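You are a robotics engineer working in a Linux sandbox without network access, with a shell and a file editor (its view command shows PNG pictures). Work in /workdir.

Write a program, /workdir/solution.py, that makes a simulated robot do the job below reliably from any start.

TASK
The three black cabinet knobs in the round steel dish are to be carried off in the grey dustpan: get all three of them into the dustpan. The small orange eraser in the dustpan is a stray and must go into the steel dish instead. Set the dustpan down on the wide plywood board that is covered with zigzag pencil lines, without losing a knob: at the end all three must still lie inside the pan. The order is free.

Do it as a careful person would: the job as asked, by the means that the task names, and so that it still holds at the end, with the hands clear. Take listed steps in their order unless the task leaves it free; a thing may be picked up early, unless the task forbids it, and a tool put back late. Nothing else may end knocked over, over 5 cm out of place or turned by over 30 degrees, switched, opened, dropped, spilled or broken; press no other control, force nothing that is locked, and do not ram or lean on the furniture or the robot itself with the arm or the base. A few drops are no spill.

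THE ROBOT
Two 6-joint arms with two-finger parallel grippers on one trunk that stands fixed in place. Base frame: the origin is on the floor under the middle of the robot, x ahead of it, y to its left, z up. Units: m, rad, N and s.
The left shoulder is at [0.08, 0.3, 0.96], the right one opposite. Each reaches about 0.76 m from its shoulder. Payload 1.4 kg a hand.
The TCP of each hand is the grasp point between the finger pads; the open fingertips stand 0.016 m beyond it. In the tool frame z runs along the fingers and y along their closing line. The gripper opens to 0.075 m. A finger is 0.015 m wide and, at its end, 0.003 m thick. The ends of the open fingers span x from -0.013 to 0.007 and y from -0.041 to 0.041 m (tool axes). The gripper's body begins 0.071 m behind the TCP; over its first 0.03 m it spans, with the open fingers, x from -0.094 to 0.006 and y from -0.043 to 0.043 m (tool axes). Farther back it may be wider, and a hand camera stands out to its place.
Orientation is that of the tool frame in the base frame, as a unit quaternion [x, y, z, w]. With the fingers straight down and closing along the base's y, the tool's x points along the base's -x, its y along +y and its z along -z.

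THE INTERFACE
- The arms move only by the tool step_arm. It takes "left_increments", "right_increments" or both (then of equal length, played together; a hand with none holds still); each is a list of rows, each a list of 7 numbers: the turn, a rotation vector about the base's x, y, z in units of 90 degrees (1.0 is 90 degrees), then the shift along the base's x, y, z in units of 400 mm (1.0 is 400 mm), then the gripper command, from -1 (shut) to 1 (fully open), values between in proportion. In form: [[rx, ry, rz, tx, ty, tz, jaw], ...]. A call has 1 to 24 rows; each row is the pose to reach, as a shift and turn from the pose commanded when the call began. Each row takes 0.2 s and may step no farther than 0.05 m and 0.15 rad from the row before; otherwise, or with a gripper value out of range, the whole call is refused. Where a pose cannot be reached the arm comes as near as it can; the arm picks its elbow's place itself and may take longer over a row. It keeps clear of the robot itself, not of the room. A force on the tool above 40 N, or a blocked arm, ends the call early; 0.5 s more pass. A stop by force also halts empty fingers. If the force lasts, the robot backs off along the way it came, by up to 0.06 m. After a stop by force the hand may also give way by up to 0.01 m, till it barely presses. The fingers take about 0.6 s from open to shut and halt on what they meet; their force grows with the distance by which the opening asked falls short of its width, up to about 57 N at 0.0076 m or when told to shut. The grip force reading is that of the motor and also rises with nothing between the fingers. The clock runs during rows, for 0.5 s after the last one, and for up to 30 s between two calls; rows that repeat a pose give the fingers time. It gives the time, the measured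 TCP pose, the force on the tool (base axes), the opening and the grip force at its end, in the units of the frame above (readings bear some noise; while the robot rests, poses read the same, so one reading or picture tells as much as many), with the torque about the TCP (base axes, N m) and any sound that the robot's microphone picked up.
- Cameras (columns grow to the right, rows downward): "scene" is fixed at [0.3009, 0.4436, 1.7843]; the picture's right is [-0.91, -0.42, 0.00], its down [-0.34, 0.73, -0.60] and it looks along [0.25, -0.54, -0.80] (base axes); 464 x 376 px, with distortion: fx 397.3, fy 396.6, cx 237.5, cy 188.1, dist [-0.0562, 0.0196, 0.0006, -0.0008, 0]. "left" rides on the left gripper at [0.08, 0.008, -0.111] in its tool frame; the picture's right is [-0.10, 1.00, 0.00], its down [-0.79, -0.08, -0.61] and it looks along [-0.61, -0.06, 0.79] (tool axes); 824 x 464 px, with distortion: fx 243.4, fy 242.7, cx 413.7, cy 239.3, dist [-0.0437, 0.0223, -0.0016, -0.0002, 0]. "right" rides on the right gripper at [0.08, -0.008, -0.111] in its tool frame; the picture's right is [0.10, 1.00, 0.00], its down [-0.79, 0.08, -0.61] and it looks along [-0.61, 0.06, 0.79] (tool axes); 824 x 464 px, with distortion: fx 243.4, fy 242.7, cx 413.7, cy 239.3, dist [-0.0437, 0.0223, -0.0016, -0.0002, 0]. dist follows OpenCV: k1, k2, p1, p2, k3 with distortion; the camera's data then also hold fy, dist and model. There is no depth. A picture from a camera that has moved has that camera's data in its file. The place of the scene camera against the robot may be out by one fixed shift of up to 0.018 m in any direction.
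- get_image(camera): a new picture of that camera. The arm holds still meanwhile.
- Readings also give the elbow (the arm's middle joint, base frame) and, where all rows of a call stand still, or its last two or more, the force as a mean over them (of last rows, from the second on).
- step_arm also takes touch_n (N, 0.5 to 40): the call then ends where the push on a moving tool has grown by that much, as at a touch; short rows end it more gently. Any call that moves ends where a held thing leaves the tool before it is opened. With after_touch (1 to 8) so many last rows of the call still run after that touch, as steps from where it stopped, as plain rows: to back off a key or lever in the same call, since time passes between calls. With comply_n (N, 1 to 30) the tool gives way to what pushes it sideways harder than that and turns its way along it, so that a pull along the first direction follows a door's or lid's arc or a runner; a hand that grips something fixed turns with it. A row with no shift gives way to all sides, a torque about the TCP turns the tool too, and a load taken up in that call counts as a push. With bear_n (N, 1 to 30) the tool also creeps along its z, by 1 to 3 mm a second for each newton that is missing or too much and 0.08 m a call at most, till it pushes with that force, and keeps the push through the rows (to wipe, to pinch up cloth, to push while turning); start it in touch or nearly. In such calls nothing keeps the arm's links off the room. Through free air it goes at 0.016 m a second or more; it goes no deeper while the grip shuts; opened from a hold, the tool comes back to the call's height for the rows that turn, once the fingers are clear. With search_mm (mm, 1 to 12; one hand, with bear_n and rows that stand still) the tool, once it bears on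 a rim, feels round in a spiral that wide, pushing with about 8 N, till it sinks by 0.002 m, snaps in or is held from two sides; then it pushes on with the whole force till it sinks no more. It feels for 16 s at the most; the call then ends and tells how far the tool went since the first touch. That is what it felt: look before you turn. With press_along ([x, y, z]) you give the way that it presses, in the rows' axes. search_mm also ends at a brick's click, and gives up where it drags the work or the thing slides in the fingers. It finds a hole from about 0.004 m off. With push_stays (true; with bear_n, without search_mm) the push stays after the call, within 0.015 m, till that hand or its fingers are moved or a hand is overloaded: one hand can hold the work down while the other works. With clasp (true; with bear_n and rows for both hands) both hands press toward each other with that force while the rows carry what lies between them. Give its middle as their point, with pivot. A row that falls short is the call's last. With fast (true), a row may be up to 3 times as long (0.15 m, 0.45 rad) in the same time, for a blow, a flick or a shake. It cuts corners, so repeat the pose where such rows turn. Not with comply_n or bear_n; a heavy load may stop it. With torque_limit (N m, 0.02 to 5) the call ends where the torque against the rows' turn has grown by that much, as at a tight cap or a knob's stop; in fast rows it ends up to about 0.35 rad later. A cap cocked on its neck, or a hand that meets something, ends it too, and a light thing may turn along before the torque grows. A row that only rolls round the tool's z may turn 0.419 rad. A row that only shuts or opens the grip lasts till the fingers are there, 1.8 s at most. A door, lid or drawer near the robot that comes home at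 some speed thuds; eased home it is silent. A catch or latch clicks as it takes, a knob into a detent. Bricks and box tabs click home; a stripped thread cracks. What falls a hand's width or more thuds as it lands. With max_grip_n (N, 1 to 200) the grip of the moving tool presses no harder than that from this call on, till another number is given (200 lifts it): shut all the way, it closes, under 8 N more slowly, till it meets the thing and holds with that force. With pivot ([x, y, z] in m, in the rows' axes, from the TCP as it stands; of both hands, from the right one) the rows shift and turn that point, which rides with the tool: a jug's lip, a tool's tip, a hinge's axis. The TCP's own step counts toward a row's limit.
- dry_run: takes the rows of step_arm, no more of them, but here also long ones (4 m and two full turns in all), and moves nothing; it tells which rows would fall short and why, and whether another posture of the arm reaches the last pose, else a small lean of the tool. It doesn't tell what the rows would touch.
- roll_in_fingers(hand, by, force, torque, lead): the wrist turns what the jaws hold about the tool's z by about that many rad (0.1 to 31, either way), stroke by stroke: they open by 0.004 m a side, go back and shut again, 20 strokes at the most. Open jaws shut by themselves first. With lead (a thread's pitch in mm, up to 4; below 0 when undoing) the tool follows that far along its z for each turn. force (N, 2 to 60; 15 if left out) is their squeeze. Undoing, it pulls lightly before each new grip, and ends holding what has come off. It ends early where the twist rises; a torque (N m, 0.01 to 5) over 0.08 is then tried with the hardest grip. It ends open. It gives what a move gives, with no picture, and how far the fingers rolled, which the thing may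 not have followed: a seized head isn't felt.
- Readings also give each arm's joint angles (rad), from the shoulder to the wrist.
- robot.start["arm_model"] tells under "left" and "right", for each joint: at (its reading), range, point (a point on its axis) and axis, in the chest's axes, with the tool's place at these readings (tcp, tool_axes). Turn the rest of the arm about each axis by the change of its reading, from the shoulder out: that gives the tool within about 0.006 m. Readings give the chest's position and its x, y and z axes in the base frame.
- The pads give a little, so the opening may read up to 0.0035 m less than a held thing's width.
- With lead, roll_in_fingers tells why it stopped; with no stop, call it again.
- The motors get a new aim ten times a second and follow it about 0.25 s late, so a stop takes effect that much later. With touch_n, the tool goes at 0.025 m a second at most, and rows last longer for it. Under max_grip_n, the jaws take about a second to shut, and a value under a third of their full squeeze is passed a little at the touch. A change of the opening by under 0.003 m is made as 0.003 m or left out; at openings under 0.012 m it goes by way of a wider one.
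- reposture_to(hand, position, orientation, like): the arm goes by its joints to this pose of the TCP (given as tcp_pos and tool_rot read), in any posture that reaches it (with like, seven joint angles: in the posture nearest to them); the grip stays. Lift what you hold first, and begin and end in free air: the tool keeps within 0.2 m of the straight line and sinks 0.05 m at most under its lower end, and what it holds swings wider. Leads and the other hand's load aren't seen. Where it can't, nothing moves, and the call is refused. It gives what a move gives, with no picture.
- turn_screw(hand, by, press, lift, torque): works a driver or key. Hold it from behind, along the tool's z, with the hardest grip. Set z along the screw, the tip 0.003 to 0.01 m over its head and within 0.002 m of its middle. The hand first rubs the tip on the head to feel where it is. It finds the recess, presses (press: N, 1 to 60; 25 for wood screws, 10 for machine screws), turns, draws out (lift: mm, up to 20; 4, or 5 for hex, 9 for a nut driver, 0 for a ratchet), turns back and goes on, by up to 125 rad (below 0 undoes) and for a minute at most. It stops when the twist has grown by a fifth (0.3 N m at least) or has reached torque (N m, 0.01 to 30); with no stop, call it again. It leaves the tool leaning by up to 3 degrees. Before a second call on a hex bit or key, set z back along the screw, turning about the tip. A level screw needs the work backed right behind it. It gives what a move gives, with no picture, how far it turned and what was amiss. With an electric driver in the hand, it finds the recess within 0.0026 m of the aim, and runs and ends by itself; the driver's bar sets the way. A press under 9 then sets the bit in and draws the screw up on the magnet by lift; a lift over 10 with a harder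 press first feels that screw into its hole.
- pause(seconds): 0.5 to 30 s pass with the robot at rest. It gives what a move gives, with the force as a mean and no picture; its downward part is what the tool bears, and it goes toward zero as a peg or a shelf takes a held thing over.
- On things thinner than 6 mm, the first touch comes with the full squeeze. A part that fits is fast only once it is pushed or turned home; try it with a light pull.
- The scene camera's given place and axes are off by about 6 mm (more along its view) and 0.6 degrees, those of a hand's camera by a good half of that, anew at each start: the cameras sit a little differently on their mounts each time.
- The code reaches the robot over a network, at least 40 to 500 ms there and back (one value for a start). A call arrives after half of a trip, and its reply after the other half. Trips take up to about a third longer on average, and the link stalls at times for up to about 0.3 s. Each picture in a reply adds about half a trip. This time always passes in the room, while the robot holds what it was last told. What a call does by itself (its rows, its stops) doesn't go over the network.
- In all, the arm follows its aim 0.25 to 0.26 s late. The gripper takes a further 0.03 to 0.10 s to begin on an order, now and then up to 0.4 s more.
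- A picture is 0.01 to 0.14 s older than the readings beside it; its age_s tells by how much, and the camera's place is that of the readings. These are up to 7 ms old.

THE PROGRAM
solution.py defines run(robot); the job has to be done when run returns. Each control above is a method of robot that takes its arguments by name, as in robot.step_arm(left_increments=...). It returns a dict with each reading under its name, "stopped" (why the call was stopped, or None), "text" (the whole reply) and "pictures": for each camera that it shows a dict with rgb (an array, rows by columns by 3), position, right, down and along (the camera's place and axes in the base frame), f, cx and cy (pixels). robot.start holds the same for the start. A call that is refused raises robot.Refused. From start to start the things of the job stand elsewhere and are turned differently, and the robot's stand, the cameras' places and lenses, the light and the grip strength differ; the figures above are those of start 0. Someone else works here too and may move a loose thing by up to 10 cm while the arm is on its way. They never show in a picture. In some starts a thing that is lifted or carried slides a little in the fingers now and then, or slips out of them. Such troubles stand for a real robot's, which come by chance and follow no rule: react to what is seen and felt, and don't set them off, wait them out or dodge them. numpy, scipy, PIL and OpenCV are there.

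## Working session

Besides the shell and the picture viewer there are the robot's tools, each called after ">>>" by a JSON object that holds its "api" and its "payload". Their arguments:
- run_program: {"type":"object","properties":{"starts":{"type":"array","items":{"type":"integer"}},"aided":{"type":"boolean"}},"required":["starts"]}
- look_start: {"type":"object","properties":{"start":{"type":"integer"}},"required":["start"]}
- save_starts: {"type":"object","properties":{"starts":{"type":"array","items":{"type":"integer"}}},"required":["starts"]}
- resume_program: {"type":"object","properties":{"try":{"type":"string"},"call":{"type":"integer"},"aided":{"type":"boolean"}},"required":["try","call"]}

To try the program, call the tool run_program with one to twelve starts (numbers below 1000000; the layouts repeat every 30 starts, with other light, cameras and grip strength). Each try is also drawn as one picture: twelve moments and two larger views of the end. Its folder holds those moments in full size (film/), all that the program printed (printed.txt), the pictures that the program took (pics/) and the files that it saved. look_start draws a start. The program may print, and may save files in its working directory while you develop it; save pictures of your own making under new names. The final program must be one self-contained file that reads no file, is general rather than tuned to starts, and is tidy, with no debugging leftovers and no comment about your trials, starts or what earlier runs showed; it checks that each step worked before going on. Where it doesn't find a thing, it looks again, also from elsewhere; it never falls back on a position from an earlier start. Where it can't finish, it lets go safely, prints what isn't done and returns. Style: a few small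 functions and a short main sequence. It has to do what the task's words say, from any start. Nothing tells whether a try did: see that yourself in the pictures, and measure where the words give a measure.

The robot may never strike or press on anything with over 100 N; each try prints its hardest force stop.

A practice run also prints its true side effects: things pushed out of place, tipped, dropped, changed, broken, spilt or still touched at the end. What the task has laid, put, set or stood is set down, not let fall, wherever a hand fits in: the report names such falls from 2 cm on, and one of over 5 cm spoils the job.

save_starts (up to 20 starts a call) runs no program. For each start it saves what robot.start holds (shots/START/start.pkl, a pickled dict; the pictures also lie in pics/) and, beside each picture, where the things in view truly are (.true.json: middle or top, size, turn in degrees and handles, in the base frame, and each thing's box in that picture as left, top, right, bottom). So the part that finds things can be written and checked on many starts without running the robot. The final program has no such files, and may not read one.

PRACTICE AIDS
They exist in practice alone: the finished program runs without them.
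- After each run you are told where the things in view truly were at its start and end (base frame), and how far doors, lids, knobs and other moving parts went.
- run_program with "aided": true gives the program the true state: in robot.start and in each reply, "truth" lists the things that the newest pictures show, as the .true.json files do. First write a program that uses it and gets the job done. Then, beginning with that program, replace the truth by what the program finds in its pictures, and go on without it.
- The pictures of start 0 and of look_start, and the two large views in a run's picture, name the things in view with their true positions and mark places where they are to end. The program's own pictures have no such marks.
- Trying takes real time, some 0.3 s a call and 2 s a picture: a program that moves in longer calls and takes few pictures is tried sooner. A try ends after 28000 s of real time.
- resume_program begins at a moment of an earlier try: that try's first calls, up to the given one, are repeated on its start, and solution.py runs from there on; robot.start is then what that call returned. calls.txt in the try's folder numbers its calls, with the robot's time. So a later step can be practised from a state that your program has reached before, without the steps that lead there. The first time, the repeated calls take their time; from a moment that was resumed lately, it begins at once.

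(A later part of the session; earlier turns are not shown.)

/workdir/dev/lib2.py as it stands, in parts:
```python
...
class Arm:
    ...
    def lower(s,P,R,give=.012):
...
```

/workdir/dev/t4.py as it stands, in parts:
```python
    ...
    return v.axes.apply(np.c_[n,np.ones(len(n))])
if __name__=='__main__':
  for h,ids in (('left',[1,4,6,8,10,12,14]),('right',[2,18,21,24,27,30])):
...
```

```bash
cd /workdir && for d in runs/005_start* runs/006_start*; do echo "== $d"; grep -h "PIC" $d/printed.txt | grep -v "PIC carry" | awk 'NF>2' | cut -c1-200; done | head -230
```

```text
== runs/005_start0
   PIC over dustpan [0.598, 0.03, 0.932] y-180 t0; knob [0.54, 0.265, 0.926] y0 t0; knob [0.54, 0.215, 0.926] y0 t0; knob [0.59, 0.24, 0.926] y0 t0; eraser [0.6, 0.1, 0.909] y0 t0; dish [0.565, 0.24, 
   PIC knob_up knob [0.539, 0.22, 0.974] y-1 t0
   PIC put_hover knob [0.574, 0.052, 0.968] y-17 t16
   PIC put_at knob [0.597, 0.043, 0.917] y-17 t3
   PIC over knob [0.597, 0.043, 0.916] y-17 t0
   PIC knob_at knob [0.59, 0.24, 0.927] y0 t0
   PIC knob_up knob [0.541, 0.266, 0.968] y1 t2
   PIC put_hover knob [0.573, 0.001, 0.967] y-26 t21
   PIC put_at knob [0.598, -0.007, 0.917] y-25 t4
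   PIC over knob [0.598, -0.008, 0.916] y-25 t0
   PIC knob_up knob [0.591, 0.242, 0.974] y1 t3
   PIC put_hover knob [0.52, 0.039, 0.984] y-23 t5
   PIC put_at knob [0.541, 0.036, 0.917] y-21 t1
   PIC over knob [0.541, 0.037, 0.916] y-21 t0
   PIC eraser_up knob [0.598, 0.043, 0.916] y-17 t0; eraser [0.601, 0.103, 0.97] y0 t4
   PIC dish_hover eraser [0.556, 0.236, 0.972] y-7 t0
   PIC dish_at eraser [0.57, 0.243, 0.92] y-6 t1
   PIC over eraser [0.57, 0.243, 0.92] y-6 t0
   PIC wall_shut dustpan [0.598, 0.028, 0.932] y180 t0; knob [0.598, -0.011, 0.916] y-25 t0; knob [0.598, 0.041, 0.916] y-17 t0; knob [0.541, 0.034, 0.916] y-21 t0
   PIC wall_up dustpan [0.596, 0.026, 0.971] y-180 t1; knob [0.596, -0.012, 0.955] y-25 t0; knob [0.595, 0.039, 0.955] y-17 t0; knob [0.538, 0.032, 0.955] y-21 t0
   PIC wall_up knob [0.595, 0.039, 0.956] y-17 t0
   PIC set dustpan [0.624, -0.411, 0.95] y162 t0; knob [0.613, -0.447, 0.934] y-43 t0; knob [0.628, -0.398, 0.934] y-35 t0; knob [0.572, -0.387, 0.934] y-39 t0
== runs/005_start15
   PIC over dustpan [0.598, -0.02, 0.932] y-180 t0; knob [0.54, 0.215, 0.926] y0 t0; knob [0.54, 0.165, 0.926] y0 t0; knob [0.59, 0.19, 0.926] y0 t0; eraser [0.6, 0.05, 0.909] y0 t0; dish [0.565, 0.19
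   PIC knob_up knob [0.541, 0.164, 0.97] y0 t3
   PIC put_hover knob [0.578, 0.004, 0.975] y-13 t23
   PIC put_at knob [0.591, -0.005, 0.92] y-14 t20
   PIC over knob [0.592, -0.005, 0.916] y-15 t0
   PIC knob_up knob [0.539, 0.219, 0.974] y0 t0
   PIC put_hover knob [0.58, -0.042, 0.963] y-24 t27
   PIC put_at knob [0.597, -0.052, 0.919] y-25 t18
   PIC over knob [0.599, -0.053, 0.916] y-26 t0; knob [0.595, 0.003, 0.916] y-15 t0
   PIC knob_up knob [0.589, 0.191, 0.968] y0 t1
   PIC put_hover knob [0.521, -0.005, 0.986] y-22 t7
   PIC put_at knob [0.537, -0.005, 0.917] y-22 t0
   PIC over knob [0.594, 0.003, 0.916] y-15 t0; knob [0.537, -0.005, 0.916] y-22 t0
   PIC eraser_up eraser [0.6, 0.052, 0.963] y0 t3
   PIC dish_hover eraser [0.555, 0.179, 0.974] y-13 t2
   PIC dish_at eraser [0.569, 0.19, 0.92] y-12 t1
   PIC over eraser [0.569, 0.19, 0.92] y-12 t0
   PIC wall_shut dustpan [0.598, -0.017, 0.932] y-180 t0; knob [0.599, -0.05, 0.916] y-26 t0; knob [0.595, 0.007, 0.916] y-15 t0; knob [0.538, -0.002, 0.916] y-22 t0
   PIC wall_up dustpan [0.594, -0.019, 0.96] y-180 t2; knob [0.595, -0.053, 0.945] y-25 t2; knob [0.591, 0.004, 0.944] y-15 t2; knob [0.534, -0.005, 0.945] y-21 t2
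   PIC set dustpan [0.714, -0.415, 0.95] y163 t0; knob [0.705, -0.446, 0.934] y-43 t1; knob [0.718, -0.391, 0.934] y-32 t1; knob [0.661, -0.383, 0.934] y-39 t1
   PIC end knob [0.705, -0.446, 0.934] y-43 t0; knob [0.718, -0.391, 0.934] y-32 t0; knob [0.661, -0.383, 0.934] y-39 t0
== runs/005_start3
   PIC over dustpan [0.648, 0.08, 0.932] y-180 t0; knob [0.59, 0.315, 0.926] y0 t0; knob [0.59, 0.265, 0.926] y0 t0; knob [0.64, 0.29, 0.926] y0 t0; eraser [0.65, 0.15, 0.909] y0 t0; dish [0.615, 0.29
   PIC knob_up knob [0.59, 0.268, 0.967] y0 t3
   PIC put_hover knob [0.62, 0.102, 0.983] y-16 t18
   PIC put_at knob [0.644, 0.092, 0.919] y-16 t15
   PIC over knob [0.644, 0.092, 0.916] y-16 t0
   PIC knob_up knob [0.589, 0.318, 0.966] y0 t3
   PIC put_hover knob [0.621, 0.048, 0.982] y-26 t22
   PIC put_at knob [0.645, 0.042, 0.919] y-26 t18
   PIC over knob [0.647, 0.041, 0.916] y-26 t0
   PIC knob_up knob [0.64, 0.293, 0.975] y0 t4
   PIC put_hover knob [0.569, 0.09, 0.984] y-23 t1
   PIC put_at knob [0.591, 0.083, 0.916] y-22 t1
   PIC over dustpan [0.648, 0.079, 0.932] y-180 t0; knob [0.647, 0.04, 0.916] y-25 t0; knob [0.591, 0.083, 0.916] y-22 t0; eraser [0.65, 0.149, 0.909] y0 t0
   PIC eraser_up eraser [0.651, 0.151, 0.966] y-1 t3
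   PIC dish_hover eraser [0.606, 0.288, 0.971] y-3 t0
   PIC dish_at eraser [0.62, 0.291, 0.921] y-1 t1
   PIC over eraser [0.62, 0.291, 0.92] y-1 t0
   PIC wall_shut knob [0.648, 0.041, 0.916] y-25 t0; knob [0.645, 0.093, 0.916] y-16 t0
   PIC wall_up dustpan [0.648, 0.08, 0.961] y-179 t1; knob [0.648, 0.04, 0.946] y-25 t1; knob [0.644, 0.092, 0.945] y-15 t1; knob [0.591, 0.082, 0.946] y-21 t1
   PIC set dustpan [0.66, -0.282, 0.95] y163 t0; knob [0.648, -0.319, 0.934] y-42 t0; knob [0.66, -0.269, 0.934] y-33 t0; knob [0.607, -0.262, 0.934] y-39 t0
== runs/006_start1
   PIC over dustpan [0.598, -0.02, 0.932] y-180 t0; knob [0.54, 0.215, 0.926] y0 t0; knob [0.54, 0.165, 0.926] y0 t0; knob [0.59, 0.19, 0.926] y0 t0; eraser [0.6, 0.05, 0.909] y0 t0; dish [0.565, 0.19
   PIC knob_up knob [0.54, 0.165, 0.975] y0 t3
   PIC put_hover knob [0.576, 0.003, 0.963] y-14 t21
   PIC put_at knob [0.597, -0.002, 0.917] y-15 t7
   PIC over knob [0.597, -0.003, 0.916] y-15 t0
   PIC knob_near knob [0.55, 0.179, 0.926] y1 t0
   PIC knob_up knob [0.551, 0.181, 0.974] y1 t4
   PIC put_hover knob [0.575, -0.042, 0.97] y-18 t28
   PIC put_at knob [0.599, -0.051, 0.92] y-19 t27
   PIC over dustpan [0.597, -0.02, 0.932] y180 t0; knob [0.603, -0.054, 0.916] y-20 t0; knob [0.594, 0.003, 0.916] y-18 t0
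   PIC knob_up knob [0.59, 0.193, 0.974] y0 t3
   PIC put_hover knob [0.526, 0.002, 0.983] y-22 t7
   PIC put_at knob [0.538, -0.002, 0.917] y-22 t1
   PIC over knob [0.538, -0.002, 0.916] y-22 t0
   PIC eraser_up eraser [0.601, 0.06, 0.965] y-1 t3
   PIC dish_hover eraser [0.553, 0.187, 0.971] y-14 t3
   PIC dish_at eraser [0.573, 0.19, 0.921] y-12 t2
   PIC over eraser [0.573, 0.19, 0.92] y-12 t0
   PIC wall_shut dustpan [0.597, -0.019, 0.932] y-180 t0; knob [0.594, 0.004, 0.916] y-18 t0
   PIC wall_up dustpan [0.598, -0.022, 0.967] y-180 t0; knob [0.604, -0.056, 0.951] y-20 t0; knob [0.594, 0.001, 0.951] y-18 t0; knob [0.538, -0.004, 0.951] y-22 t0
   PIC set dustpan [0.613, -0.427, 0.95] y163 t0; knob [0.608, -0.462, 0.934] y-37 t1; knob [0.617, -0.404, 0.935] y-35 t1; knob [0.562, -0.393, 0.935] y-39 t1
   PIC end knob [0.608, -0.462, 0.934] y-37 t0; knob [0.617, -0.404, 0.934] y-35 t0; knob [0.562, -0.392, 0.934] y-39 t0
== runs/006_start10
   PIC over dustpan [0.598, -0.02, 0.932] y-180 t0; knob [0.54, 0.215, 0.926] y0 t0; knob [0.54, 0.165, 0.926] y0 t0; knob [0.59, 0.19, 0.926] y0 t0; eraser [0.6, 0.05, 0.909] y0 t0; dish [0.565, 0.19
   PIC knob_up knob [0.541, 0.166, 0.977] y-1 t3
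   PIC put_hover knob [0.572, -0.001, 0.974] y-14 t22
   PIC put_at knob [0.599, -0.01, 0.919] y-13 t15
   PIC over knob [0.6, -0.011, 0.916] y-12 t0
   PIC knob_up knob [0.541, 0.219, 0.972] y-1 t1
   PIC put_hover knob [0.573, -0.049, 0.972] y-24 t28
   PIC put_at knob [0.601, -0.059, 0.92] y-24 t22
   PIC over knob [0.604, -0.061, 0.916] y-25 t0; knob [0.6, -0.01, 0.916] y-12 t0
   PIC knob_up knob [0.59, 0.193, 0.98] y0 t4
   PIC put_hover knob [0.52, -0.009, 0.975] y-23 t6
   PIC put_at knob [0.537, -0.014, 0.917] y-22 t3
   PIC over knob [0.538, -0.014, 0.916] y-22 t0
   PIC eraser_up knob [0.601, -0.011, 0.916] y-12 t0; eraser [0.601, 0.054, 0.964] y0 t3
   PIC dish_hover eraser [0.554, 0.191, 0.969] y-12 t1
   PIC dish_at eraser [0.569, 0.192, 0.92] y-12 t1
   PIC over eraser [0.569, 0.192, 0.92] y-12 t0
   PIC wall_shut knob [0.601, -0.01, 0.916] y-12 t0
   PIC wall_up dustpan [0.6, -0.023, 0.973] y180 t2; knob [0.606, -0.064, 0.957] y-25 t1; knob [0.603, -0.013, 0.957] y-13 t1; knob [0.541, -0.016, 0.957] y-22 t1
   PIC wall_up knob [0.603, -0.013, 0.958] y-13 t1
   PIC set dustpan [0.597, -0.454, 0.95] y163 t0; knob [0.591, -0.495, 0.934] y-42 t0; knob [0.602, -0.445, 0.934] y-29 t0; knob [0.541, -0.431, 0.934] y-39 t0
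== runs/006_start14
   PIC over dustpan [0.598, 0.03, 0.932] y-180 t0; knob [0.54, 0.215, 0.926] y0 t0; knob [0.59, 0.24, 0.926] y0 t0; eraser [0.6, 0.1, 0.909] y0 t0; dish [0.565, 0.24, 0.921] y0 t0; panel [0.631, -0.32
   PIC over knob [0.54, 0.265, 0.926] y0 t0
   PIC knob_up knob [0.541, 0.219, 0.975] y-1 t1
   PIC put_hover knob [0.574, 0.052, 0.968] y-17 t16
   PIC put_at knob [0.591, 0.042, 0.919] y-17 t17
   PIC over knob [0.591, 0.042, 0.916] y-18 t0
   PIC knob_up knob [0.54, 0.269, 0.973] y0 t1
   PIC put_hover knob [0.576, 0.006, 0.967] y-26 t21
   PIC put_at knob [0.592, -0.004, 0.919] y-26 t16
   PIC over knob [0.594, -0.006, 0.916] y-27 t0; knob [0.591, 0.044, 0.916] y-19 t0
   PIC knob_hover knob [0.576, 0.267, 0.926] y0 t0
   PIC knob_up knob [0.576, 0.272, 0.974] y1 t3
   PIC put_hover knob [0.518, 0.043, 0.983] y-25 t7
   PIC put_at knob [0.534, 0.042, 0.917] y-24 t1
   PIC over dustpan [0.598, 0.028, 0.932] y-180 t0; knob [0.594, -0.007, 0.916] y-27 t0; knob [0.534, 0.04, 0.916] y-24 t0; eraser [0.6, 0.099, 0.909] y0 t0
   PIC eraser_up eraser [0.602, 0.102, 0.968] y0 t4
   PIC dish_hover eraser [0.551, 0.234, 0.97] y-8 t1
   PIC dish_at eraser [0.567, 0.24, 0.92] y-6 t0
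   PIC wall_shut dustpan [0.598, 0.026, 0.932] y-180 t0; knob [0.594, -0.01, 0.916] y-26 t0; knob [0.591, 0.039, 0.916] y-19 t0; knob [0.534, 0.037, 0.916] y-24 t0
   PIC wall_up dustpan [0.597, 0.024, 0.971] y180 t1; knob [0.593, -0.012, 0.955] y-27 t1; knob [0.591, 0.038, 0.955] y-19 t1; knob [0.533, 0.036, 0.954] y-24 t1
   PIC wall_up knob [0.591, 0.037, 0.955] y-19 t1
   PIC set dustpan [0.66, -0.347, 0.951] y163 t1; knob [0.645, -0.381, 0.936] y-44 t1; knob [0.657, -0.333, 0.935] y-36 t1; knob [0.602, -0.318, 0.936] y-41 t1
   PIC end dustpan [0.66, -0.347, 0.95] y163 t0; knob [0.645, -0.381, 0.934] y-44 t0; knob [0.657, -0.333, 0.934] y-36 t0; knob [0.602, -0.318, 0.934] y-41 t0
== runs/006_start21
   PIC over dustpan [0.648, 0.08, 0.932] y-180 t0; knob [0.59, 0.315, 0.926] y0 t0; knob [0.59, 0.265, 0.926] y0 t0; knob [0.64, 0.29, 0.926] y0 t0; eraser [0.65, 0.15, 0.909] y0 t0; dish [0.615, 0.29
   PIC knob_up knob [0.589, 0.268, 0.971] y0 t3
   PIC put_hover knob [0.617, 0.098, 0.981] y-16 t17
   PIC put_at knob [0.646, 0.093, 0.917] y-16 t3
   PIC over dustpan [0.648, 0.079, 0.932] y180 t0; knob [0.646, 0.092, 0.916] y-16 t0; eraser [0.65, 0.149, 0.909] y0 t0
   PIC knob_up knob [0.588, 0.315, 0.97] y0 t3
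   PIC put_hover dustpan [0.652, 0.047, 0.932] y179 t0; knob [0.622, 0.043, 0.976] y-26 t22; knob [0.65, 0.06, 0.916] y-17 t0; knob [0.622, 0.252, 0.926] y23 t0; eraser [0.655, 0.118, 0.909] y-1 t0; d
   PIC put_at knob [0.654, 0.01, 0.919] y-28 t15
   PIC over knob [0.655, 0.009, 0.916] y-28 t0
   PIC knob_up knob [0.624, 0.254, 0.983] y23 t4
   PIC put_hover knob [0.573, 0.053, 0.976] y2 t5
   PIC put_at knob [0.597, 0.05, 0.917] y2 t2
   PIC over dustpan [0.652, 0.045, 0.932] y180 t0; knob [0.655, 0.008, 0.916] y-28 t0; knob [0.65, 0.059, 0.916] y-16 t0; knob [0.597, 0.048, 0.916] y3 t0; eraser [0.654, 0.116, 0.909] y0 t0
   PIC eraser_at eraser [0.655, 0.116, 0.909] y0 t0
   PIC eraser_up knob [0.65, 0.058, 0.916] y-17 t0; eraser [0.654, 0.12, 0.966] y0 t3
   PIC dish_hover dustpan [0.652, 0.048, 0.932] y180 t0; knob [0.655, 0.011, 0.916] y-28 t0; knob [0.65, 0.062, 0.916] y-16 t0; knob [0.597, 0.051, 0.916] y3 t0; eraser [0.593, 0.243, 0.974] y-7 t1; d
   PIC dish_at eraser [0.603, 0.245, 0.921] y-6 t1
   PIC over eraser [0.603, 0.245, 0.92] y-6 t0
   PIC wall_shut knob [0.655, 0.012, 0.916] y-28 t0; knob [0.65, 0.063, 0.916] y-16 t0; knob [0.597, 0.052, 0.916] y3 t0
   PIC wall_up dustpan [0.651, 0.046, 0.966] y180 t1; knob [0.654, 0.01, 0.95] y-28 t1; knob [0.649, 0.06, 0.951] y-16 t1; knob [0.596, 0.049, 0.951] y3 t1
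   PIC set dustpan [0.697, -0.269, 0.952] y163 t1; knob [0.69, -0.305, 0.936] y-45 t1; knob [0.7, -0.255, 0.937] y-33 t1; knob [0.646, -0.25, 0.936] y-14 t1
   PIC end dustpan [0.698, -0.269, 0.95] y163 t0; knob [0.69, -0.305, 0.934] y-45 t0; knob [0.7, -0.255, 0.934] y-33 t0; knob [0.647, -0.25, 0.934] y-14 t0
== runs/006_start22
   PIC over dustpan [0.598, 0.03, 0.932] y-180 t0; knob [0.54, 0.265, 0.926] y0 t0; knob [0.54, 0.215, 0.926] y0 t0; knob [0.59, 0.24, 0.926] y0 t0; eraser [0.6, 0.1, 0.909] y0 t0; dish [0.565, 0.24, 
   PIC knob_up knob [0.538, 0.219, 0.972] y0 t1
   PIC put_hover knob [0.573, 0.049, 0.979] y-16 t16
   PIC put_at knob [0.6, 0.042, 0.917] y-17 t3
   PIC over dustpan [0.598, 0.031, 0.932] y-180 t0; knob [0.599, 0.042, 0.916] y-17 t0
   PIC knob_up knob [0.537, 0.268, 0.974] y1 t0
   PIC put_hover knob [0.569, 0.001, 0.971] y-25 t21
   PIC put_at knob [0.595, -0.006, 0.917] y-26 t4
   PIC over knob [0.599, -0.009, 0.916] y-26 t0
   PIC knob_up knob [0.588, 0.242, 0.973] y0 t3
   PIC put_hover knob [0.518, 0.039, 0.981] y-23 t3
   PIC put_at knob [0.541, 0.038, 0.917] y-22 t1
   PIC over knob [0.541, 0.038, 0.916] y-22 t0
   PIC eraser_at dustpan [0.599, 0.031, 0.932] y-180 t0; eraser [0.601, 0.1, 0.909] y0 t0
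   PIC eraser_up eraser [0.601, 0.1, 0.963] y-1 t2
   PIC dish_hover eraser [0.557, 0.239, 0.971] y-8 t1
   PIC dish_at eraser [0.577, 0.24, 0.92] y-7 t0
   PIC wall_shut dustpan [0.599, 0.03, 0.932] y-180 t0; knob [0.541, 0.037, 0.916] y-22 t0
   PIC wall_up dustpan [0.599, 0.028, 0.968] y-180 t1; knob [0.599, -0.011, 0.952] y-26 t1; knob [0.599, 0.04, 0.953] y-17 t1; knob [0.541, 0.035, 0.953] y-22 t1
   PIC set dustpan [0.663, -0.403, 0.953] y163 t2; knob [0.652, -0.44, 0.936] y-44 t2; knob [0.668, -0.392, 0.937] y-35 t2; knob [0.611, -0.378, 0.938] y-39 t2
   PIC end dustpan [0.664, -0.402, 0.95] y163 t0; knob [0.652, -0.44, 0.934] y-44 t0; knob [0.668, -0.391, 0.934] y-35 t0; knob [0.611, -0.378, 0.934] y-39 t0
== runs/006_start5
   PIC over dustpan [0.648, 0.08, 0.932] y-180 t0; knob [0.59, 0.315, 0.926] y0 t0; knob [0.59, 0.265, 0.926] y0 t0; knob [0.64, 0.29, 0.926] y0 t0; eraser [0.65, 0.15, 0.909] y0 t0; dish [0.615, 0.29
   PIC knob_up knob [0.59, 0.267, 0.971] y1 t2
   PIC put_hover knob [0.622, 0.101, 0.98] y-15 t20
   PIC put_at knob [0.644, 0.092, 0.919] y-16 t17
   PIC over knob [0.644, 0.092, 0.916] y-16 t0
   PIC knob_up knob [0.59, 0.32, 0.972] y0 t4
   PIC put_hover knob [0.619, 0.049, 0.982] y-26 t22
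   PIC put_at knob [0.642, 0.042, 0.916] y-27 t1; knob [0.644, 0.093, 0.916] y-16 t0
   PIC over knob [0.644, 0.042, 0.916] y-27 t0
   PIC knob_up knob [0.64, 0.293, 0.972] y1 t3
   PIC put_hover knob [0.568, 0.088, 0.988] y-21 t0
   PIC put_at knob [0.59, 0.083, 0.917] y-20 t1
   PIC over knob [0.59, 0.083, 0.916] y-20 t0
   PIC eraser_up eraser [0.649, 0.153, 0.964] y0 t3
   PIC dish_hover eraser [0.604, 0.289, 0.973] y-1 t1
   PIC dish_at eraser [0.624, 0.289, 0.92] y-1 t1
   PIC over eraser [0.624, 0.289, 0.92] y-1 t0
   PIC wall_shut dustpan [0.649, 0.086, 0.933] y-179 t0; knob [0.645, 0.047, 0.917] y-26 t1; knob [0.645, 0.098, 0.917] y-15 t1; knob [0.591, 0.089, 0.917] y-20 t1
   PIC wall_up dustpan [0.649, 0.086, 0.961] y-179 t3; knob [0.645, 0.046, 0.947] y-26 t3; knob [0.645, 0.097, 0.944] y-16 t3; knob [0.591, 0.088, 0.945] y-20 t3
   PIC set dustpan [0.664, -0.222, 0.974] y164 t4; knob [0.65, -0.259, 0.959] y-43 t3; knob [0.665, -0.21, 0.958] y-32 t3; knob [0.611, -0.204, 0.955] y-37 t3
   PIC end dustpan [0.667, -0.223, 0.95] y164 t0; knob [0.651, -0.259, 0.934] y-43 t0; knob [0.666, -0.21, 0.934] y-32 t0; knob [0.612, -0.204, 0.934] y-37 t0
== runs/006_start7
   PIC over dustpan [0.598, 0.03, 0.932] y-180 t0; knob [0.54, 0.265, 0.926] y0 t0; knob [0.59, 0.24, 0.926] y0 t0; eraser [0.6, 0.1, 0.909] y0 t0; dish [0.565, 0.24, 0.921] y0 t0; panel [0.624, -0.35
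   PIC over knob [0.54, 0.215, 0.926] y0 t0
   PIC knob_up knob [0.538, 0.219, 0.975] y0 t1
   PIC put_hover knob [0.572, 0.052, 0.97] y-15 t16
   PIC put_at knob [0.594, 0.042, 0.917] y-16 t2
   PIC over knob [0.593, 0.042, 0.916] y-16 t0
   PIC knob_up knob [0.539, 0.268, 0.974] y1 t0
   PIC put_hover knob [0.574, 0.003, 0.969] y-25 t22
   PIC put_at knob [0.593, -0.008, 0.919] y-25 t16
   PIC over knob [0.595, -0.009, 0.916] y-26 t0
   PIC knob_up knob [0.588, 0.243, 0.974] y1 t3
   PIC put_hover knob [0.521, 0.041, 0.987] y-23 t5
   PIC put_at knob [0.538, 0.038, 0.917] y-22 t2
   PIC over knob [0.538, 0.038, 0.916] y-22 t0
   PIC eraser_up eraser [0.601, 0.103, 0.971] y0 t4
   PIC dish_hover eraser [0.556, 0.235, 0.972] y-8 t1
   PIC dish_at eraser [0.574, 0.241, 0.92] y-7 t0
   PIC over eraser [0.574, 0.242, 0.92] y-7 t0
   PIC wall_shut dustpan [0.599, 0.022, 0.932] y179 t0; knob [0.596, -0.018, 0.916] y-27 t0; knob [0.595, 0.034, 0.916] y-17 t0; knob [0.54, 0.031, 0.916] y-23 t0
   PIC wall_up dustpan [0.602, 0.02, 0.967] y177 t2; knob [0.598, -0.02, 0.952] y-28 t1; knob [0.599, 0.031, 0.951] y-19 t1; knob [0.543, 0.029, 0.95] y-24 t1
   PIC set dustpan [0.654, -0.368, 0.953] y160 t2; knob [0.637, -0.404, 0.936] y-46 t2; knob [0.653, -0.355, 0.937] y-36 t2; knob [0.6, -0.34, 0.938] y-42 t2
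   PIC end dustpan [0.654, -0.367, 0.95] y160 t0; knob [0.638, -0.403, 0.934] y-46 t0; knob [0.654, -0.355, 0.934] y-36 t0; knob [0.6, -0.34, 0.934] y-42 t0
== runs/006_start8
   PIC over dustpan [0.598, 0.08, 0.932] y-180 t0; knob [0.54, 0.315, 0.926] y0 t0; knob [0.54, 0.265, 0.926] y0 t0; knob [0.59, 0.29, 0.926] y0 t0; eraser [0.6, 0.15, 0.909] y0 t0; dish [0.565, 0.29,
   PIC knob_up knob [0.54, 0.267, 0.967] y2 t1
   PIC put_hover knob [0.576, 0.101, 0.968] y-17 t12
   PIC put_at knob [0.599, 0.093, 0.916] y-17 t2
```

```bash
cd /workdir && grep -n "PIC" runs/006_start21/printed.txt | head -20; sed -n 40,66p runs/006_start21/printed.txt | cut -c1-330; echo; grep -n -B8 -A10 "knob_near knob" runs/006_start1/printed.txt | cut -c1-260;  grep -n -B8 -A6 "knob_hover knob" runs/006_start14/printed.txt | cut -c1-260
```

```text
5:   PIC over dustpan [0.648, 0.08, 0.932] y-180 t0; knob [0.59, 0.315, 0.926] y0 t0; knob [0.59, 0.265, 0.926] y0 t0; knob [0.64, 0.29, 0.926] y0 t0; eraser [0.65, 0.15, 0.909] y0 t0; dish [0.615, 0.29, 0.921] y0 t0; panel [0.669, -0.257, 0.909] y-94 t0
6:   PIC over 
9:   PIC over 
13:   PIC knob_hover 
16:   PIC knob_near 
21:   PIC knob_at 
25:   PIC knob_up knob [0.589, 0.268, 0.971] y0 t3
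27:   PIC put_hover knob [0.617, 0.098, 0.981] y-16 t17
38:   PIC put_at knob [0.646, 0.093, 0.917] y-16 t3
44:   PIC over dustpan [0.648, 0.079, 0.932] y180 t0; knob [0.646, 0.092, 0.916] y-16 t0; eraser [0.65, 0.149, 0.909] y0 t0
47:   PIC knob_hover 
50:   PIC knob_near 
56:   PIC knob_at 
61:   PIC knob_up knob [0.588, 0.315, 0.97] y0 t3
63:   PIC put_hover dustpan [0.652, 0.047, 0.932] y179 t0; knob [0.622, 0.043, 0.976] y-26 t22; knob [0.65, 0.06, 0.916] y-17 t0; knob [0.622, 0.252, 0.926] y23 t0; eraser [0.655, 0.118, 0.909] y-1 t0; dish [0.6, 0.243, 0.921] y23 t0
68:   PIC put_at knob [0.654, 0.01, 0.919] y-28 t15
74:   PIC over knob [0.655, 0.009, 0.916] y-28 t0
77:   PIC knob_hover 
80:   PIC knob_near 
86:   PIC knob_at 
29.4 l d [-0.  0. 54.] at [0.6384 0.0939 0.9305] [ 160.7   41.6 -179.9] F [-3.3, 1.4, -2.6] T [0.0, -0.03, -0.03] w 0.0444 0.0 q4 0.35  
30.4 l d [ 7. -1. 34.] at [0.6497 0.0926 0.9988] [ 160.8   50.5 -179.8] F [-2.9, 0.8, 0.4] T [-0.06, -0.08, 0.06] w 0.0444 0.0 q4 0.29  
31.2 l d [ -3.   0. -33.] at [0.6452 0.0933 0.9791] [160.7  47.6 180. ] F [-0.6, 0.5, -1.2] T [-0.03, 0.08, 0.0] w 0.0444 0.1 q4 0.29  ['left hand out of reach, approached as far as the arm can: row 1 (row 1: the arm is stretched; short by 0.016 m and 0.052 rad)']
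33.6 l d [-192.  124.  114.] at [0.4697 0.2096 1.0801] [ 171.6   26.4 -179.3] F [-2.4, 0.6, -4.3] T [-0.01, -0.08, -0.03] w 0.0745 0.0 q4 0.68  ['left hand out of reach, approached as far as the arm can: row 9 (row 9: joint 4 at its end (1 is at the shoulder); short by 0.017 m and 0.035 rad)']
   PIC over dustpan [0.648, 0.079, 0.932] y180 t0; knob [0.646, 0.092, 0.916] y-16 t0; eraser [0.65, 0.149, 0.909] y0 t0
calib left [-0.03 -3.04 -0.45] [-5.9 -5.9 -2.6] 0.80 205
35.8 l d [ 94. 107. -99.] at [0.5606 0.316  0.9893] [-177.7   26.  -179.3] F [6.4, -0.2, 3.6] T [0.0, 0.07, 0.05] w 0.0444 0.1 q4 0.63  
   PIC knob_hover 
calib left [ 0.37 -2.96 -0.64] [-6.7 -3.6 -2.8] 0.80 157
37.0 l d [ 23.  -4. -38.] at [0.579  0.3169 0.9504] [-178.3   23.9 -179.8] F [-7.6, -0.1, -1.2] T [-0.02, 0.09, 0.0] w 0.0444 0.0 q4 0.51  
   PIC knob_near 
calib left [ 0.53 -3.21 -0.41] [-8.5 -1.9 -2.9] 0.70 98
38.1 l d [ 12.  -4. -19.] at [0.5946 0.3147 0.9347] [-178.4   25.9 -179.9] F [-2.1, 0.5, 0.0] T [-0.01, 0.04, -0.02] w 0.0444 0.0 q4 0.49  
38.9 l d [-4.  0. -9.] at [0.5926 0.3149 0.9246] [-178.4   25.7 -179.9] F [-13.2, -1.4, -3.3] T [-0.02, -0.04, 0.01] w 0.0444 0.2 q4 0.62  
39.7 l d [-2.  0. -4.] at [0.5902 0.3152 0.9214] [-178.5   24.9  179.7] F [-8.1, -0.2, -1.0] T [-0.09, -0.09, 0.02] w 0.0444 0.0 q4 0.62  
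   lowered [0.2 0.2 0.4] lost 0
   PIC knob_at 
41.3 l d [0. 0. 0.] at [0.59   0.3146 0.9216] [-178.6   24.9  179.8] F [0.7, -0.1, 1.5] T [-0.01, 0.04, -0.03] w 0.0297 26.8 q4 0.62  
42.5 l d [-1. -0. 46.] at [0.5858 0.3142 0.9491] [-178.1   25.3  179.8] F [1.5, 0.5, -0.8] T [-0.02, 0.0, -0.03] w 0.0297 26.6 q4 0.44  
43.9 l d [ 4.  0. 19.] at [0.5911 0.314  0.9829] [-178.2   30.  -180. ] F [-7.9, -0.4, -2.8] T [0.02, -0.1, -0.04] w 0.0297 26.3 q4 0.41  
44.9 l d [ -1.   1. -15.] at [0.5898 0.3153 0.9651] [-178.1   27.7  180. ] F [-8.5, -1.1, -2.0] T [-0.01, -0.08, 0.04] w 0.0297 26.2 q4 0.42  
   PIC knob_up knob [0.588, 0.315, 0.97] y0 t3
48.4 l d [  33. -270.    0.] at [0.6222 0.0421 0.9693] [154.7  46.2 178.8] F [-13.9, 6.6, -4.1] T [0.0, -0.03, 0.04] w 0.0297 26.0 q4 0.50  
   PIC put_hover dustpan [0.652, 0.047, 0.932] y179 t0; knob [0.622, 0.043, 0.976] y-26 t22; knob [0.65, 0.06, 0.916] y-17 t0; knob [0.622, 0.252, 0.926] y23 t0; eraser [0.655, 0.118, 0.909] y-1 t0; dish [0.6, 0.243, 0.921] y23 t0
calib left [-0.1  -4.09 -0.74] [-10.2  -1.5  -3.2] 0.75 133
50.2 l d [ 28. -32. -31.] at [0.6455 0.0165 0.9538] [153.   51.8 178.6] F [-3.6, 2.1, 1.0] T [-0.05, -0.1, 0.03] w 0.0297 26.2 q4 0.28  ['left hand out of reach, approached as far as the arm can: row 5 (row 5: the arm is stretched; short by 0.011 m and 0.017 rad)']
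51.4 l d [  3.  -7. -29.] at [0.6429 0.0117 0.8972] [ 153.4   47.5 -180. ] F [8.6, -3.6, -0.5] T [0.12, 0.09, 0.03] w 0.0297 26.3 q4 0.35  

37-32.6 l d [ 8. -6. 26.] at [ 0.5967 -0.007   0.9633] [150.1  44.4 179.8] F [-0.7, -0.6, -0.6] T [0.07, 0.0, -0.03] w 0.0445 0.1 q4 0.92  
38-35.6 l d [-144.  223.  129.] at [0.4501 0.2209 1.1021] [170.5  25.7 177.5] F [4.3, -3.5, 4.5] T [-0.01, 0.05, 0.09] w 0.0745 0.2 q4 0.85  
39-   PIC over knob [0.597, -0.003, 0.916] y-15 t0
40-calib left [ 0.97  4.52 -1.52] [-1.7  4.4 -1.1] 0.79 221
41-37.9 l d [  69.    2. -122.] at [0.5106 0.2211 0.9864] [170.2  20.5 179.9] F [3.9, -1.4, 2.5] T [0.06, 0.09, 0.07] w 0.0449 0.1 q4 1.06  
42-   PIC knob_hover 
43-calib left [ 0.72  4.07 -1.62] [-1.7  3.   0.6] 0.78 162
44-39.6 l d [ 22.  -3. -38.] at [0.5324 0.2174 0.9485] [170.3  19.4 180. ] F [-3.6, -0.1, -0.3] T [0.0, 0.03, 0.04] w 0.0449 0.0 q4 1.05  
45:   PIC knob_near knob [0.55, 0.179, 0.926] y1 t0
46-calib left [ 0.7   3.99 -1.89] [-0.9  3.8  1.7] 0.75 96
47-41.3 l d [ -7. -32.  31.] at [0.5264 0.1865 0.9813] [ 166.1   20.2 -179.8] F [2.6, -0.7, 1.9] T [0.04, 0.03, 0.0] w 0.0449 0.0 q4 0.90  
48-   PIC knob_hover 
49-calib left [ 1.37  3.36 -1.47] [-3.2  6.1  0.4] 0.76 152
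50-43.0 l d [ 18. -10. -30.] at [0.5427 0.1825 0.9524] [166.2  20.4 179.9] F [-10.5, 3.1, -5.2] T [0.02, -0.05, -0.05] w 0.0449 0.1 q4 0.87  
51-   PIC knob_near 
52-calib left [ 0.99  3.04 -1.5 ] [-3.6  6.8 -1.8] 0.72 121
53-44.6 l d [  7.  -4. -19.] at [0.5487 0.1785 0.9315] [ 166.    19.7 -179.8] F [-13.0, 2.8, -4.0] T [-0.03, -0.02, -0.05] w 0.0449 0.0 q4 0.86  
54-45.8 l d [ 1.  0. -7.] at [0.5514 0.1773 0.9251] [ 165.9   20.1 -179.9] F [8.0, -1.7, 3.5] T [0.0, 0.05, -0.08] w 0.0449 0.0 q4 0.88  
55-46.8 l d [-1.  2. -4.] at [0.5511 0.1782 0.9199] [ 166.3   19.7 -179.9] F [-0.3, -0.3, 1.2] T [0.0, -0.01, -0.03] w 0.0449 0.1 q4 0.90  
65-55.5 l d [0. 0. 0.] at [ 0.5947 -0.0085  0.9173] [ 149.8   42.5 -180. ] F [3.9, -4.2, 3.2] T [0.05, 0.04, 0.02] w 0.0433 0.1 q4 0.80  
66-56.8 l d [-0.  0. 47.] at [ 0.5899 -0.0041  0.9427] [ 149.9   41.8 -179.8] F [0.3, -0.1, -0.9] T [-0.03, -0.06, -0.03] w 0.0437 0.0 q4 0.70  
67-58.1 l d [ 4. -4. 22.] at [ 0.5945 -0.0055  0.9566] [149.8  43.8 179.9] F [12.8, -8.4, 3.5] T [0.03, 0.11, 0.03] w 0.0437 0.0 q4 0.69  
68-59.1 l d [ 0. -3.  8.] at [ 0.5943 -0.008   0.964 ] [149.6  44.8 179.7] F [14.5, -8.1, 3.6] T [0.01, 0.09, -0.03] w 0.0437 0.1 q4 0.69  
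69-61.8 l d [-142.  224.  128.] at [0.4467 0.2152 1.0943] [ 172.1   24.2 -178.2] F [-5.8, 0.7, -6.7] T [0.03, -0.08, -0.03] w 0.0745 0.1 q4 0.76  
70-   PIC over knob [0.594, -0.006, 0.916] y-27 t0; knob [0.591, 0.044, 0.916] y-19 t0
71-calib left [-2.63  1.32  3.81] [-0.7 -9.1 -1.6] 0.78 213
72-64.1 l d [ 119.   29. -112.] at [0.5593 0.2433 0.9888] [173.6  25.9 179.9] F [-12.5, 1.4, -6.6] T [-0.01, -0.04, 0.0] w 0.0437 0.0 q4 0.78  
73:   PIC knob_hover knob [0.576, 0.267, 0.926] y0 t0
74-calib left [-3.02  1.13  3.87] [-0.3 -7.8 -0.9] 0.75 155
75-65.5 l d [-8. 24. -9.] at [0.5548 0.2686 0.9814] [ 176.4   23.9 -179.7] F [5.2, -0.6, 2.9] T [-0.05, 0.05, 0.04] w 0.0437 0.1 q4 0.79  
76-   PIC knob_hover 
77-calib left [-3.11  0.99  3.98] [ 0.9 -7.9 -0.8] 0.73 150
78-67.0 l d [ 13.  -1. -31.] at [0.5649 0.2674 0.9519] [ 176.3   22.4 -179.8] F [-5.4, 0.1, -1.0] T [-0.03, 0.09, -0.04] w 0.0437 0.1 q4 0.81  
79-   PIC knob_near 
```

View /workdir/runs/006_start21/film.png

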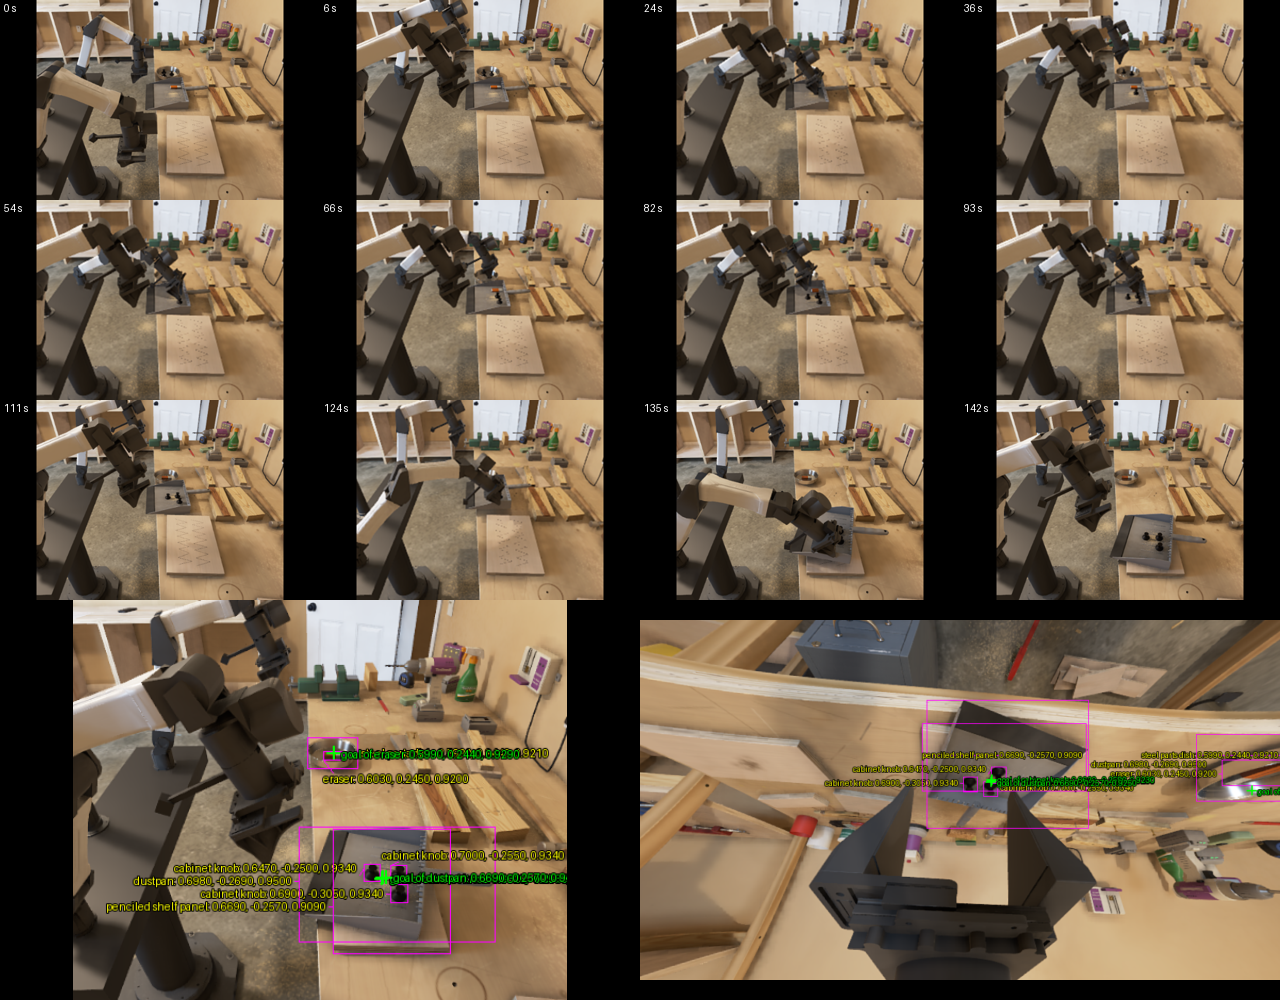

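```bash
cd /workdir && cat dev/kin.py && cat > dev/t5.py <<'E'
import pickle,glob,numpy as np
from scipy.spatial.transform import Rotation as Rot
rows=[]
for f in sorted(glob.glob('runs/00[56]_start*/log.pkl')):
    L=pickle.load(open(f,'rb')); last={}
    for e in L:
        if e['kind']!='move': continue
        h=e['hand']; r=e['reply']; p=np.array(r[h+'_tcp_pos']); q=np.array(r[h+'_joint angles'])
        if h in last and np.linalg.norm(e['d'])>.03:
            err=p-last[h][0]-e['d']; rows.append([min(q[3],last[h][1][3]),*err*1000,'out of reach' in r['text'],np.hypot(*e['d'][:2])*1000,e['d'][2]*1000])
        last[h]=(p,q)
R=np.array(rows,float)
for lo,hi in [(0,.4),(.4,.5),(.5,.6),(.6,.7),(.7,.8),(.8,.9),(.9,1.1),(1.1,2)]:
    m=(R[:,0]>=lo)&(R[:,0]<hi); k=m&(abs(R[:,6])<15)
    print(lo,hi,m.sum(),'rms',R[m,1:4].std(0).round(1),'zmin/max',R[m,3].min().round(1),R[m,3].max().round(1),'oor',R[m,4].sum(),'| level moves',k.sum(),k.any() and (R[k,3].min().round(1),R[k,3].max().round(1)))
E
python3 dev/t5.py; grep -n -A40 "wall_shut" runs/006_start14/printed.txt | cut -c1-200 | head -30
```

```text
import pickle, numpy as np
from scipy.spatial.transform import Rotation as Rot
from scipy.optimize import least_squares
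S=pickle.load(open('/workdir/shots/0/start.pkl','rb'))
CH=np.array([0,0,0.96])
def fk(hand,q,model=None,allpts=False):
    m=(model or S['arm_model'])[hand]
    R=np.eye(3); t=np.zeros(3); pts=[]
    for i in range(7):
        a=np.array(m['axis'][i]); p=np.array(m['point'][i])
        pts.append(R@p+t+CH)
        if np.linalg.norm(a)<.5: continue
        Ri=Rot.from_rotvec(a/np.linalg.norm(a)*(q[i]-m['at'][i])).as_matrix()
        t=t+R@(p-Ri@p); R=R@Ri
    P=R@np.array(m['tcp'])+t+CH; T=R@np.array(m['tool_axes']).T
    return (P,T,pts) if allpts else (P,T)
def ik(hand,P,T,q0=None):
    m=S['arm_model'][hand]; idx=[0,1,3,4,5,6]
    lo=np.array(m['range'])[idx,0]; hi=np.array(m['range'])[idx,1]
    def f(x):
        q=np.zeros(7); q[idx]=x
        p,t=fk(hand,q)
        return np.r_[p-P,0.2*Rot.from_matrix(t@T.T).as_rotvec()]
    x0=np.array(q0 if q0 is not None else m['at'])[idx]
    r=least_squares(f,x0,bounds=(lo,hi))
    q=np.zeros(7); q[idx]=r.x
    return q,np.linalg.norm(r.fun)
def tool(yaw,tilt,roll=0):
    return (Rot.from_euler('z',yaw,degrees=True)*Rot.from_euler('y',180-tilt,degrees=True)*Rot.from_euler('z',roll,degrees=True)).as_matrix()
0 0.4 13 rms [ 6.9  4.2 16.2] zmin/max -33.8 32.9 oor 6.0 | level moves 0 False
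0.4 0.5 14 rms [ 4.2  3.7 12.4] zmin/max -38.4 10.1 oor 3.0 | level moves 4 (np.float64(-0.5), np.float64(10.1))
0.5 0.6 34 rms [2.9 3.5 6.8] zmin/max -23.1 8.7 oor 3.0 | level moves 7 (np.float64(-0.2), np.float64(8.7))
0.6 0.7 70 rms [3.2 2.4 9.1] zmin/max -34.2 14.8 oor 2.0 | level moves 15 (np.float64(-3.0), np.float64(14.8))
0.7 0.8 115 rms [ 3.   2.9 11.2] zmin/max -35.4 24.7 oor 3.0 | level moves 23 (np.float64(-8.0), np.float64(14.4))
0.8 0.9 114 rms [2.9 2.5 8.6] zmin/max -31.4 12.3 oor 0.0 | level moves 16 (np.float64(-1.4), np.float64(8.6))
0.9 1.1 61 rms [ 3.5  2.7 12.5] zmin/max -42.6 23.3 oor 0.0 | level moves 18 (np.float64(-0.4), np.float64(14.4))
1.1 2 59 rms [2.8 2.2 9.2] zmin/max -30.6 13.5 oor 0.0 | level moves 39 (np.float64(-1.0), np.float64(10.7))
148:   PIC wall_shut dustpan [0.598, 0.026, 0.932] y-180 t0; knob [0.594, -0.01, 0.916] y-26 t0; knob [0.591, 0.039, 0.916] y-19 t0; knob [0.534, 0.037, 0.916] y-24 t0
149-125.7 r d [-0. -0. 42.] at [ 0.572  -0.0987  0.9401] [-178.8   34.  -178.5] F [-6.2, -2.5, -6.6] T [-0.29, -0.17, 0.01] w 0.0027 51.8 q4 0.69  
150-127.3 r d [ 9.  5. 27.] at [ 0.5783 -0.0975  0.958 ] [-179.7   36.2  180. ] F [10.8, 5.6, -1.5] T [-0.53, 0.03, 0.02] w 0.0027 52.4 q4 0.63  
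151-128.4 r d [3. 4. 9.] at [ 0.5809 -0.0934  0.9649] [178.5  37.7 177.6] F [0.6, 0.6, -5.0] T [-0.5, -0.03, 0.03] w 0.0027 51.8 q4 0.67  
152-   PIC wall_up dustpan [0.597, 0.024, 0.971] y180 t1; knob [0.593, -0.012, 0.955] y-27 t1; knob [0.591, 0.038, 0.955] y-19 t1; knob [0.533, 0.036, 0.954] y-24 t1
153-   PIC wall_up knob [0.591, 0.037, 0.955] y-19 t1
154-130.8 r d [ -7. -58.   3.] at [ 0.5738 -0.1504  0.9728] [174.6  38.2 176.5] F [8.1, 3.1, -0.7] T [-0.48, 0.08, -0.08] w 0.0027 51.6 q4 0.97  
155-   PIC carry dustpan [0.598, -0.035, 0.982] y177 t2; knob [0.592, -0.071, 0.965] y-30 t2; knob [0.593, -0.021, 0.966] y-22 t2; knob [0.535, -0.02, 0.965] y-28 t2
156-133.1 r d [ -4. -61.  -5.] at [ 0.5694 -0.2092  0.9671] [172.4  37.8 176.9] F [8.1, 2.6, -1.2] T [-0.47, 0.11, -0.09] w 0.0027 52.2 q4 1.14  
157-   PIC carry dustpan [0.6, -0.096, 0.976] y174 t2; knob [0.592, -0.132, 0.959] y-33 t1; knob [0.595, -0.082, 0.96] y-25 t1; knob [0.537, -0.078, 0.959] y-30 t1
158-135.5 r d [  0. -61.   1.] at [ 0.5702 -0.2695  0.9672] [169.7  37.7 176.9] F [9.4, 1.8, -1.1] T [-0.49, 0.13, -0.07] w 0.0027 51.9 q4 1.19  
159-   PIC carry dustpan [0.607, -0.16, 0.976] y171 t2; knob [0.597, -0.195, 0.96] y-35 t1; knob [0.602, -0.146, 0.96] y-28 t1; knob [0.545, -0.139, 0.959] y-33 t1
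160-137.6 r d [  4. -60.   0.] at [ 0.5714 -0.3281  0.9702] [166.3  38.2 176.5] F [6.1, 1.0, -1.5] T [-0.47, 0.16, -0.06] w 0.0027 52.1 q4 1.20  
161-   PIC carry dustpan [0.614, -0.222, 0.98] y168 t2; knob [0.603, -0.257, 0.964] y-39 t2; knob [0.61, -0.208, 0.963] y-31 t2; knob [0.554, -0.198, 0.962] y-36 t2
162-139.9 r d [ 14. -60.  -3.] at [ 0.5864 -0.3859  0.9768] [163.7  39.  176.8] F [-9.3, 2.2, -7.1] T [-0.47, 0.04, -0.06] w 0.0027 52.0 q4 1.03  
163-   PIC carry dustpan [0.633, -0.283, 0.987] y165 t3; knob [0.621, -0.317, 0.971] y-41 t3; knob [0.631, -0.269, 0.97] y-33 t3; knob [0.575, -0.256, 0.967] y-39 t3
164-142.3 r d [ 19. -60.  -9.] at [ 0.6069 -0.4453  0.9679] [160.7  37.9 176.7] F [-16.4, 4.0, -8.9] T [-0.49, 0.03, -0.03] w 0.0027 52.1 q4 0.67  
165-   PIC carry dustpan [0.658, -0.347, 0.974] y163 t4; knob [0.644, -0.38, 0.958] y-44 t4; knob [0.656, -0.333, 0.958] y-36 t4; knob [0.601, -0.317, 0.954] y-42 t4
166-   PIC carry 
167-144.3 r d [ -2.  -1. -17.] at [ 0.6055 -0.445   0.9541] [161.3  37.2 177.9] F [-8.2, 0.8, -6.0] T [-0.04, 0.15, 0.05] w 0.0027 52.3 q4 0.74  
168-145.2 r d [-1. -1. -8.] at [ 0.606  -0.4456  0.9482] [161.5  37.4 178.1] F [6.6, -3.0, 2.5] T [0.37, 0.39, -0.04] w 0.0027 51.9 q4 0.78  
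169-146.1 r d [-1. -1. -4.] at [ 0.6063 -0.4447  0.9479] [162.1  37.4 178.9] F [3.5, -2.2, 0.9] T [0.44, 0.36, -0.06] w 0.0027 52.0 q4 0.78  
170-147.0 r d [-2. -2. -4.] at [ 0.6067 -0.4449  0.9439] [162.1  37.6 178.9] F [6.8, -4.5, 4.1] T [0.71, 0.28, 0.03] w 0.0027 51.8 q4 0.81  
171-147.9 r d [-2. -2. -4.] at [ 0.6071 -0.4449  0.9441] [162.3  37.8 179.4] F [-8.7, 0.2, -3.4] T [0.68, -0.11, 0.01] w 0.0027 51.4 q4 0.82  
172-148.9 r d [-2. -2. -4.] at [ 0.6074 -0.445   0.9446] [162.4  37.9 179.4] F [0.6, 0.0, 0.9] T [0.65, 0.03, -0.08] w 0.0027 52.0 q4 0.82  
173-149.8 r d [-3. -1. -4.] at [ 0.6071 -0.445   0.9443] [162.5  37.9 179.3] F [2.0, -0.4, 2.6] T [0.74, 0.03, -0.1] w 0.0027 51.6 q4 0.82  
174-151.0 r d [-2. -1. -4.] at [ 0.6077 -0.4454  0.9448] [162.7  37.9 179.7] F [-7.7, 3.0, -1.1] T [0.75, -0.19, -0.03] w 0.0027 52.6 q4 0.81  
175-152.0 r d [-3. -1. -4.] at [ 0.6084 -0.4462  0.9445] [162.8  37.8 179.8] F [-8.2, 2.8, -1.3] T [0.67, -0.35, 0.03] w 0.0027 51.7 q4 0.80  
176-   lowered [3.8 0.4 2.9] lost 0.0206
177-   PIC set dustpan [0.66, -0.347, 0.951] y163 t1; knob [0.645, -0.381, 0.936] y-44 t1; knob [0.657, -0.333, 0.935] y-36 t1; knob [0.602, -0.318, 0.936] y-41 t1
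```

```bash
cd /workdir
cat > dev/mont.py <<'E'
import pickle,glob,sys,numpy as np,cv2
def load(run): return pickle.load(open(f'/workdir/runs/{run}/log.pkl','rb'))
def mont(ims,cols,path):
    h=max(i.shape[0] for i in ims); w=max(i.shape[1] for i in ims)
    M=np.zeros((h*((len(ims)+cols-1)//cols),w*cols,3),np.uint8)
    for k,i in enumerate(ims): M[k//cols*h:k//cols*h+i.shape[0],k%cols*w:k%cols*w+i.shape[1]]=i
    cv2.imwrite(path,M[...,::-1])
if __name__=='__main__':
    tags=sys.argv[1].split(','); ims=[]
    for run in sys.argv[2:]:
        L=load(run)
        for t in tags:
            t,_,n=t.partition(':')
            P=[e for e in L if e['kind']=='pic' and e['tag']==t and e['cam']!='scene']
            im=P[int(n or 0)]['pic']['rgb'][:300,150:680].copy()
            cv2.putText(im,run[4:]+' '+t,(5,290),0,.5,(255,255,0)); ims.append(im)
    mont(ims,len(tags),'/workdir/dev/z.png')
E
python3 dev/mont.py over:0,knob_hover:0,knob_near:0 006_start1 006_start5 006_start7 006_start14 006_start21
```

```text
(no output)
```

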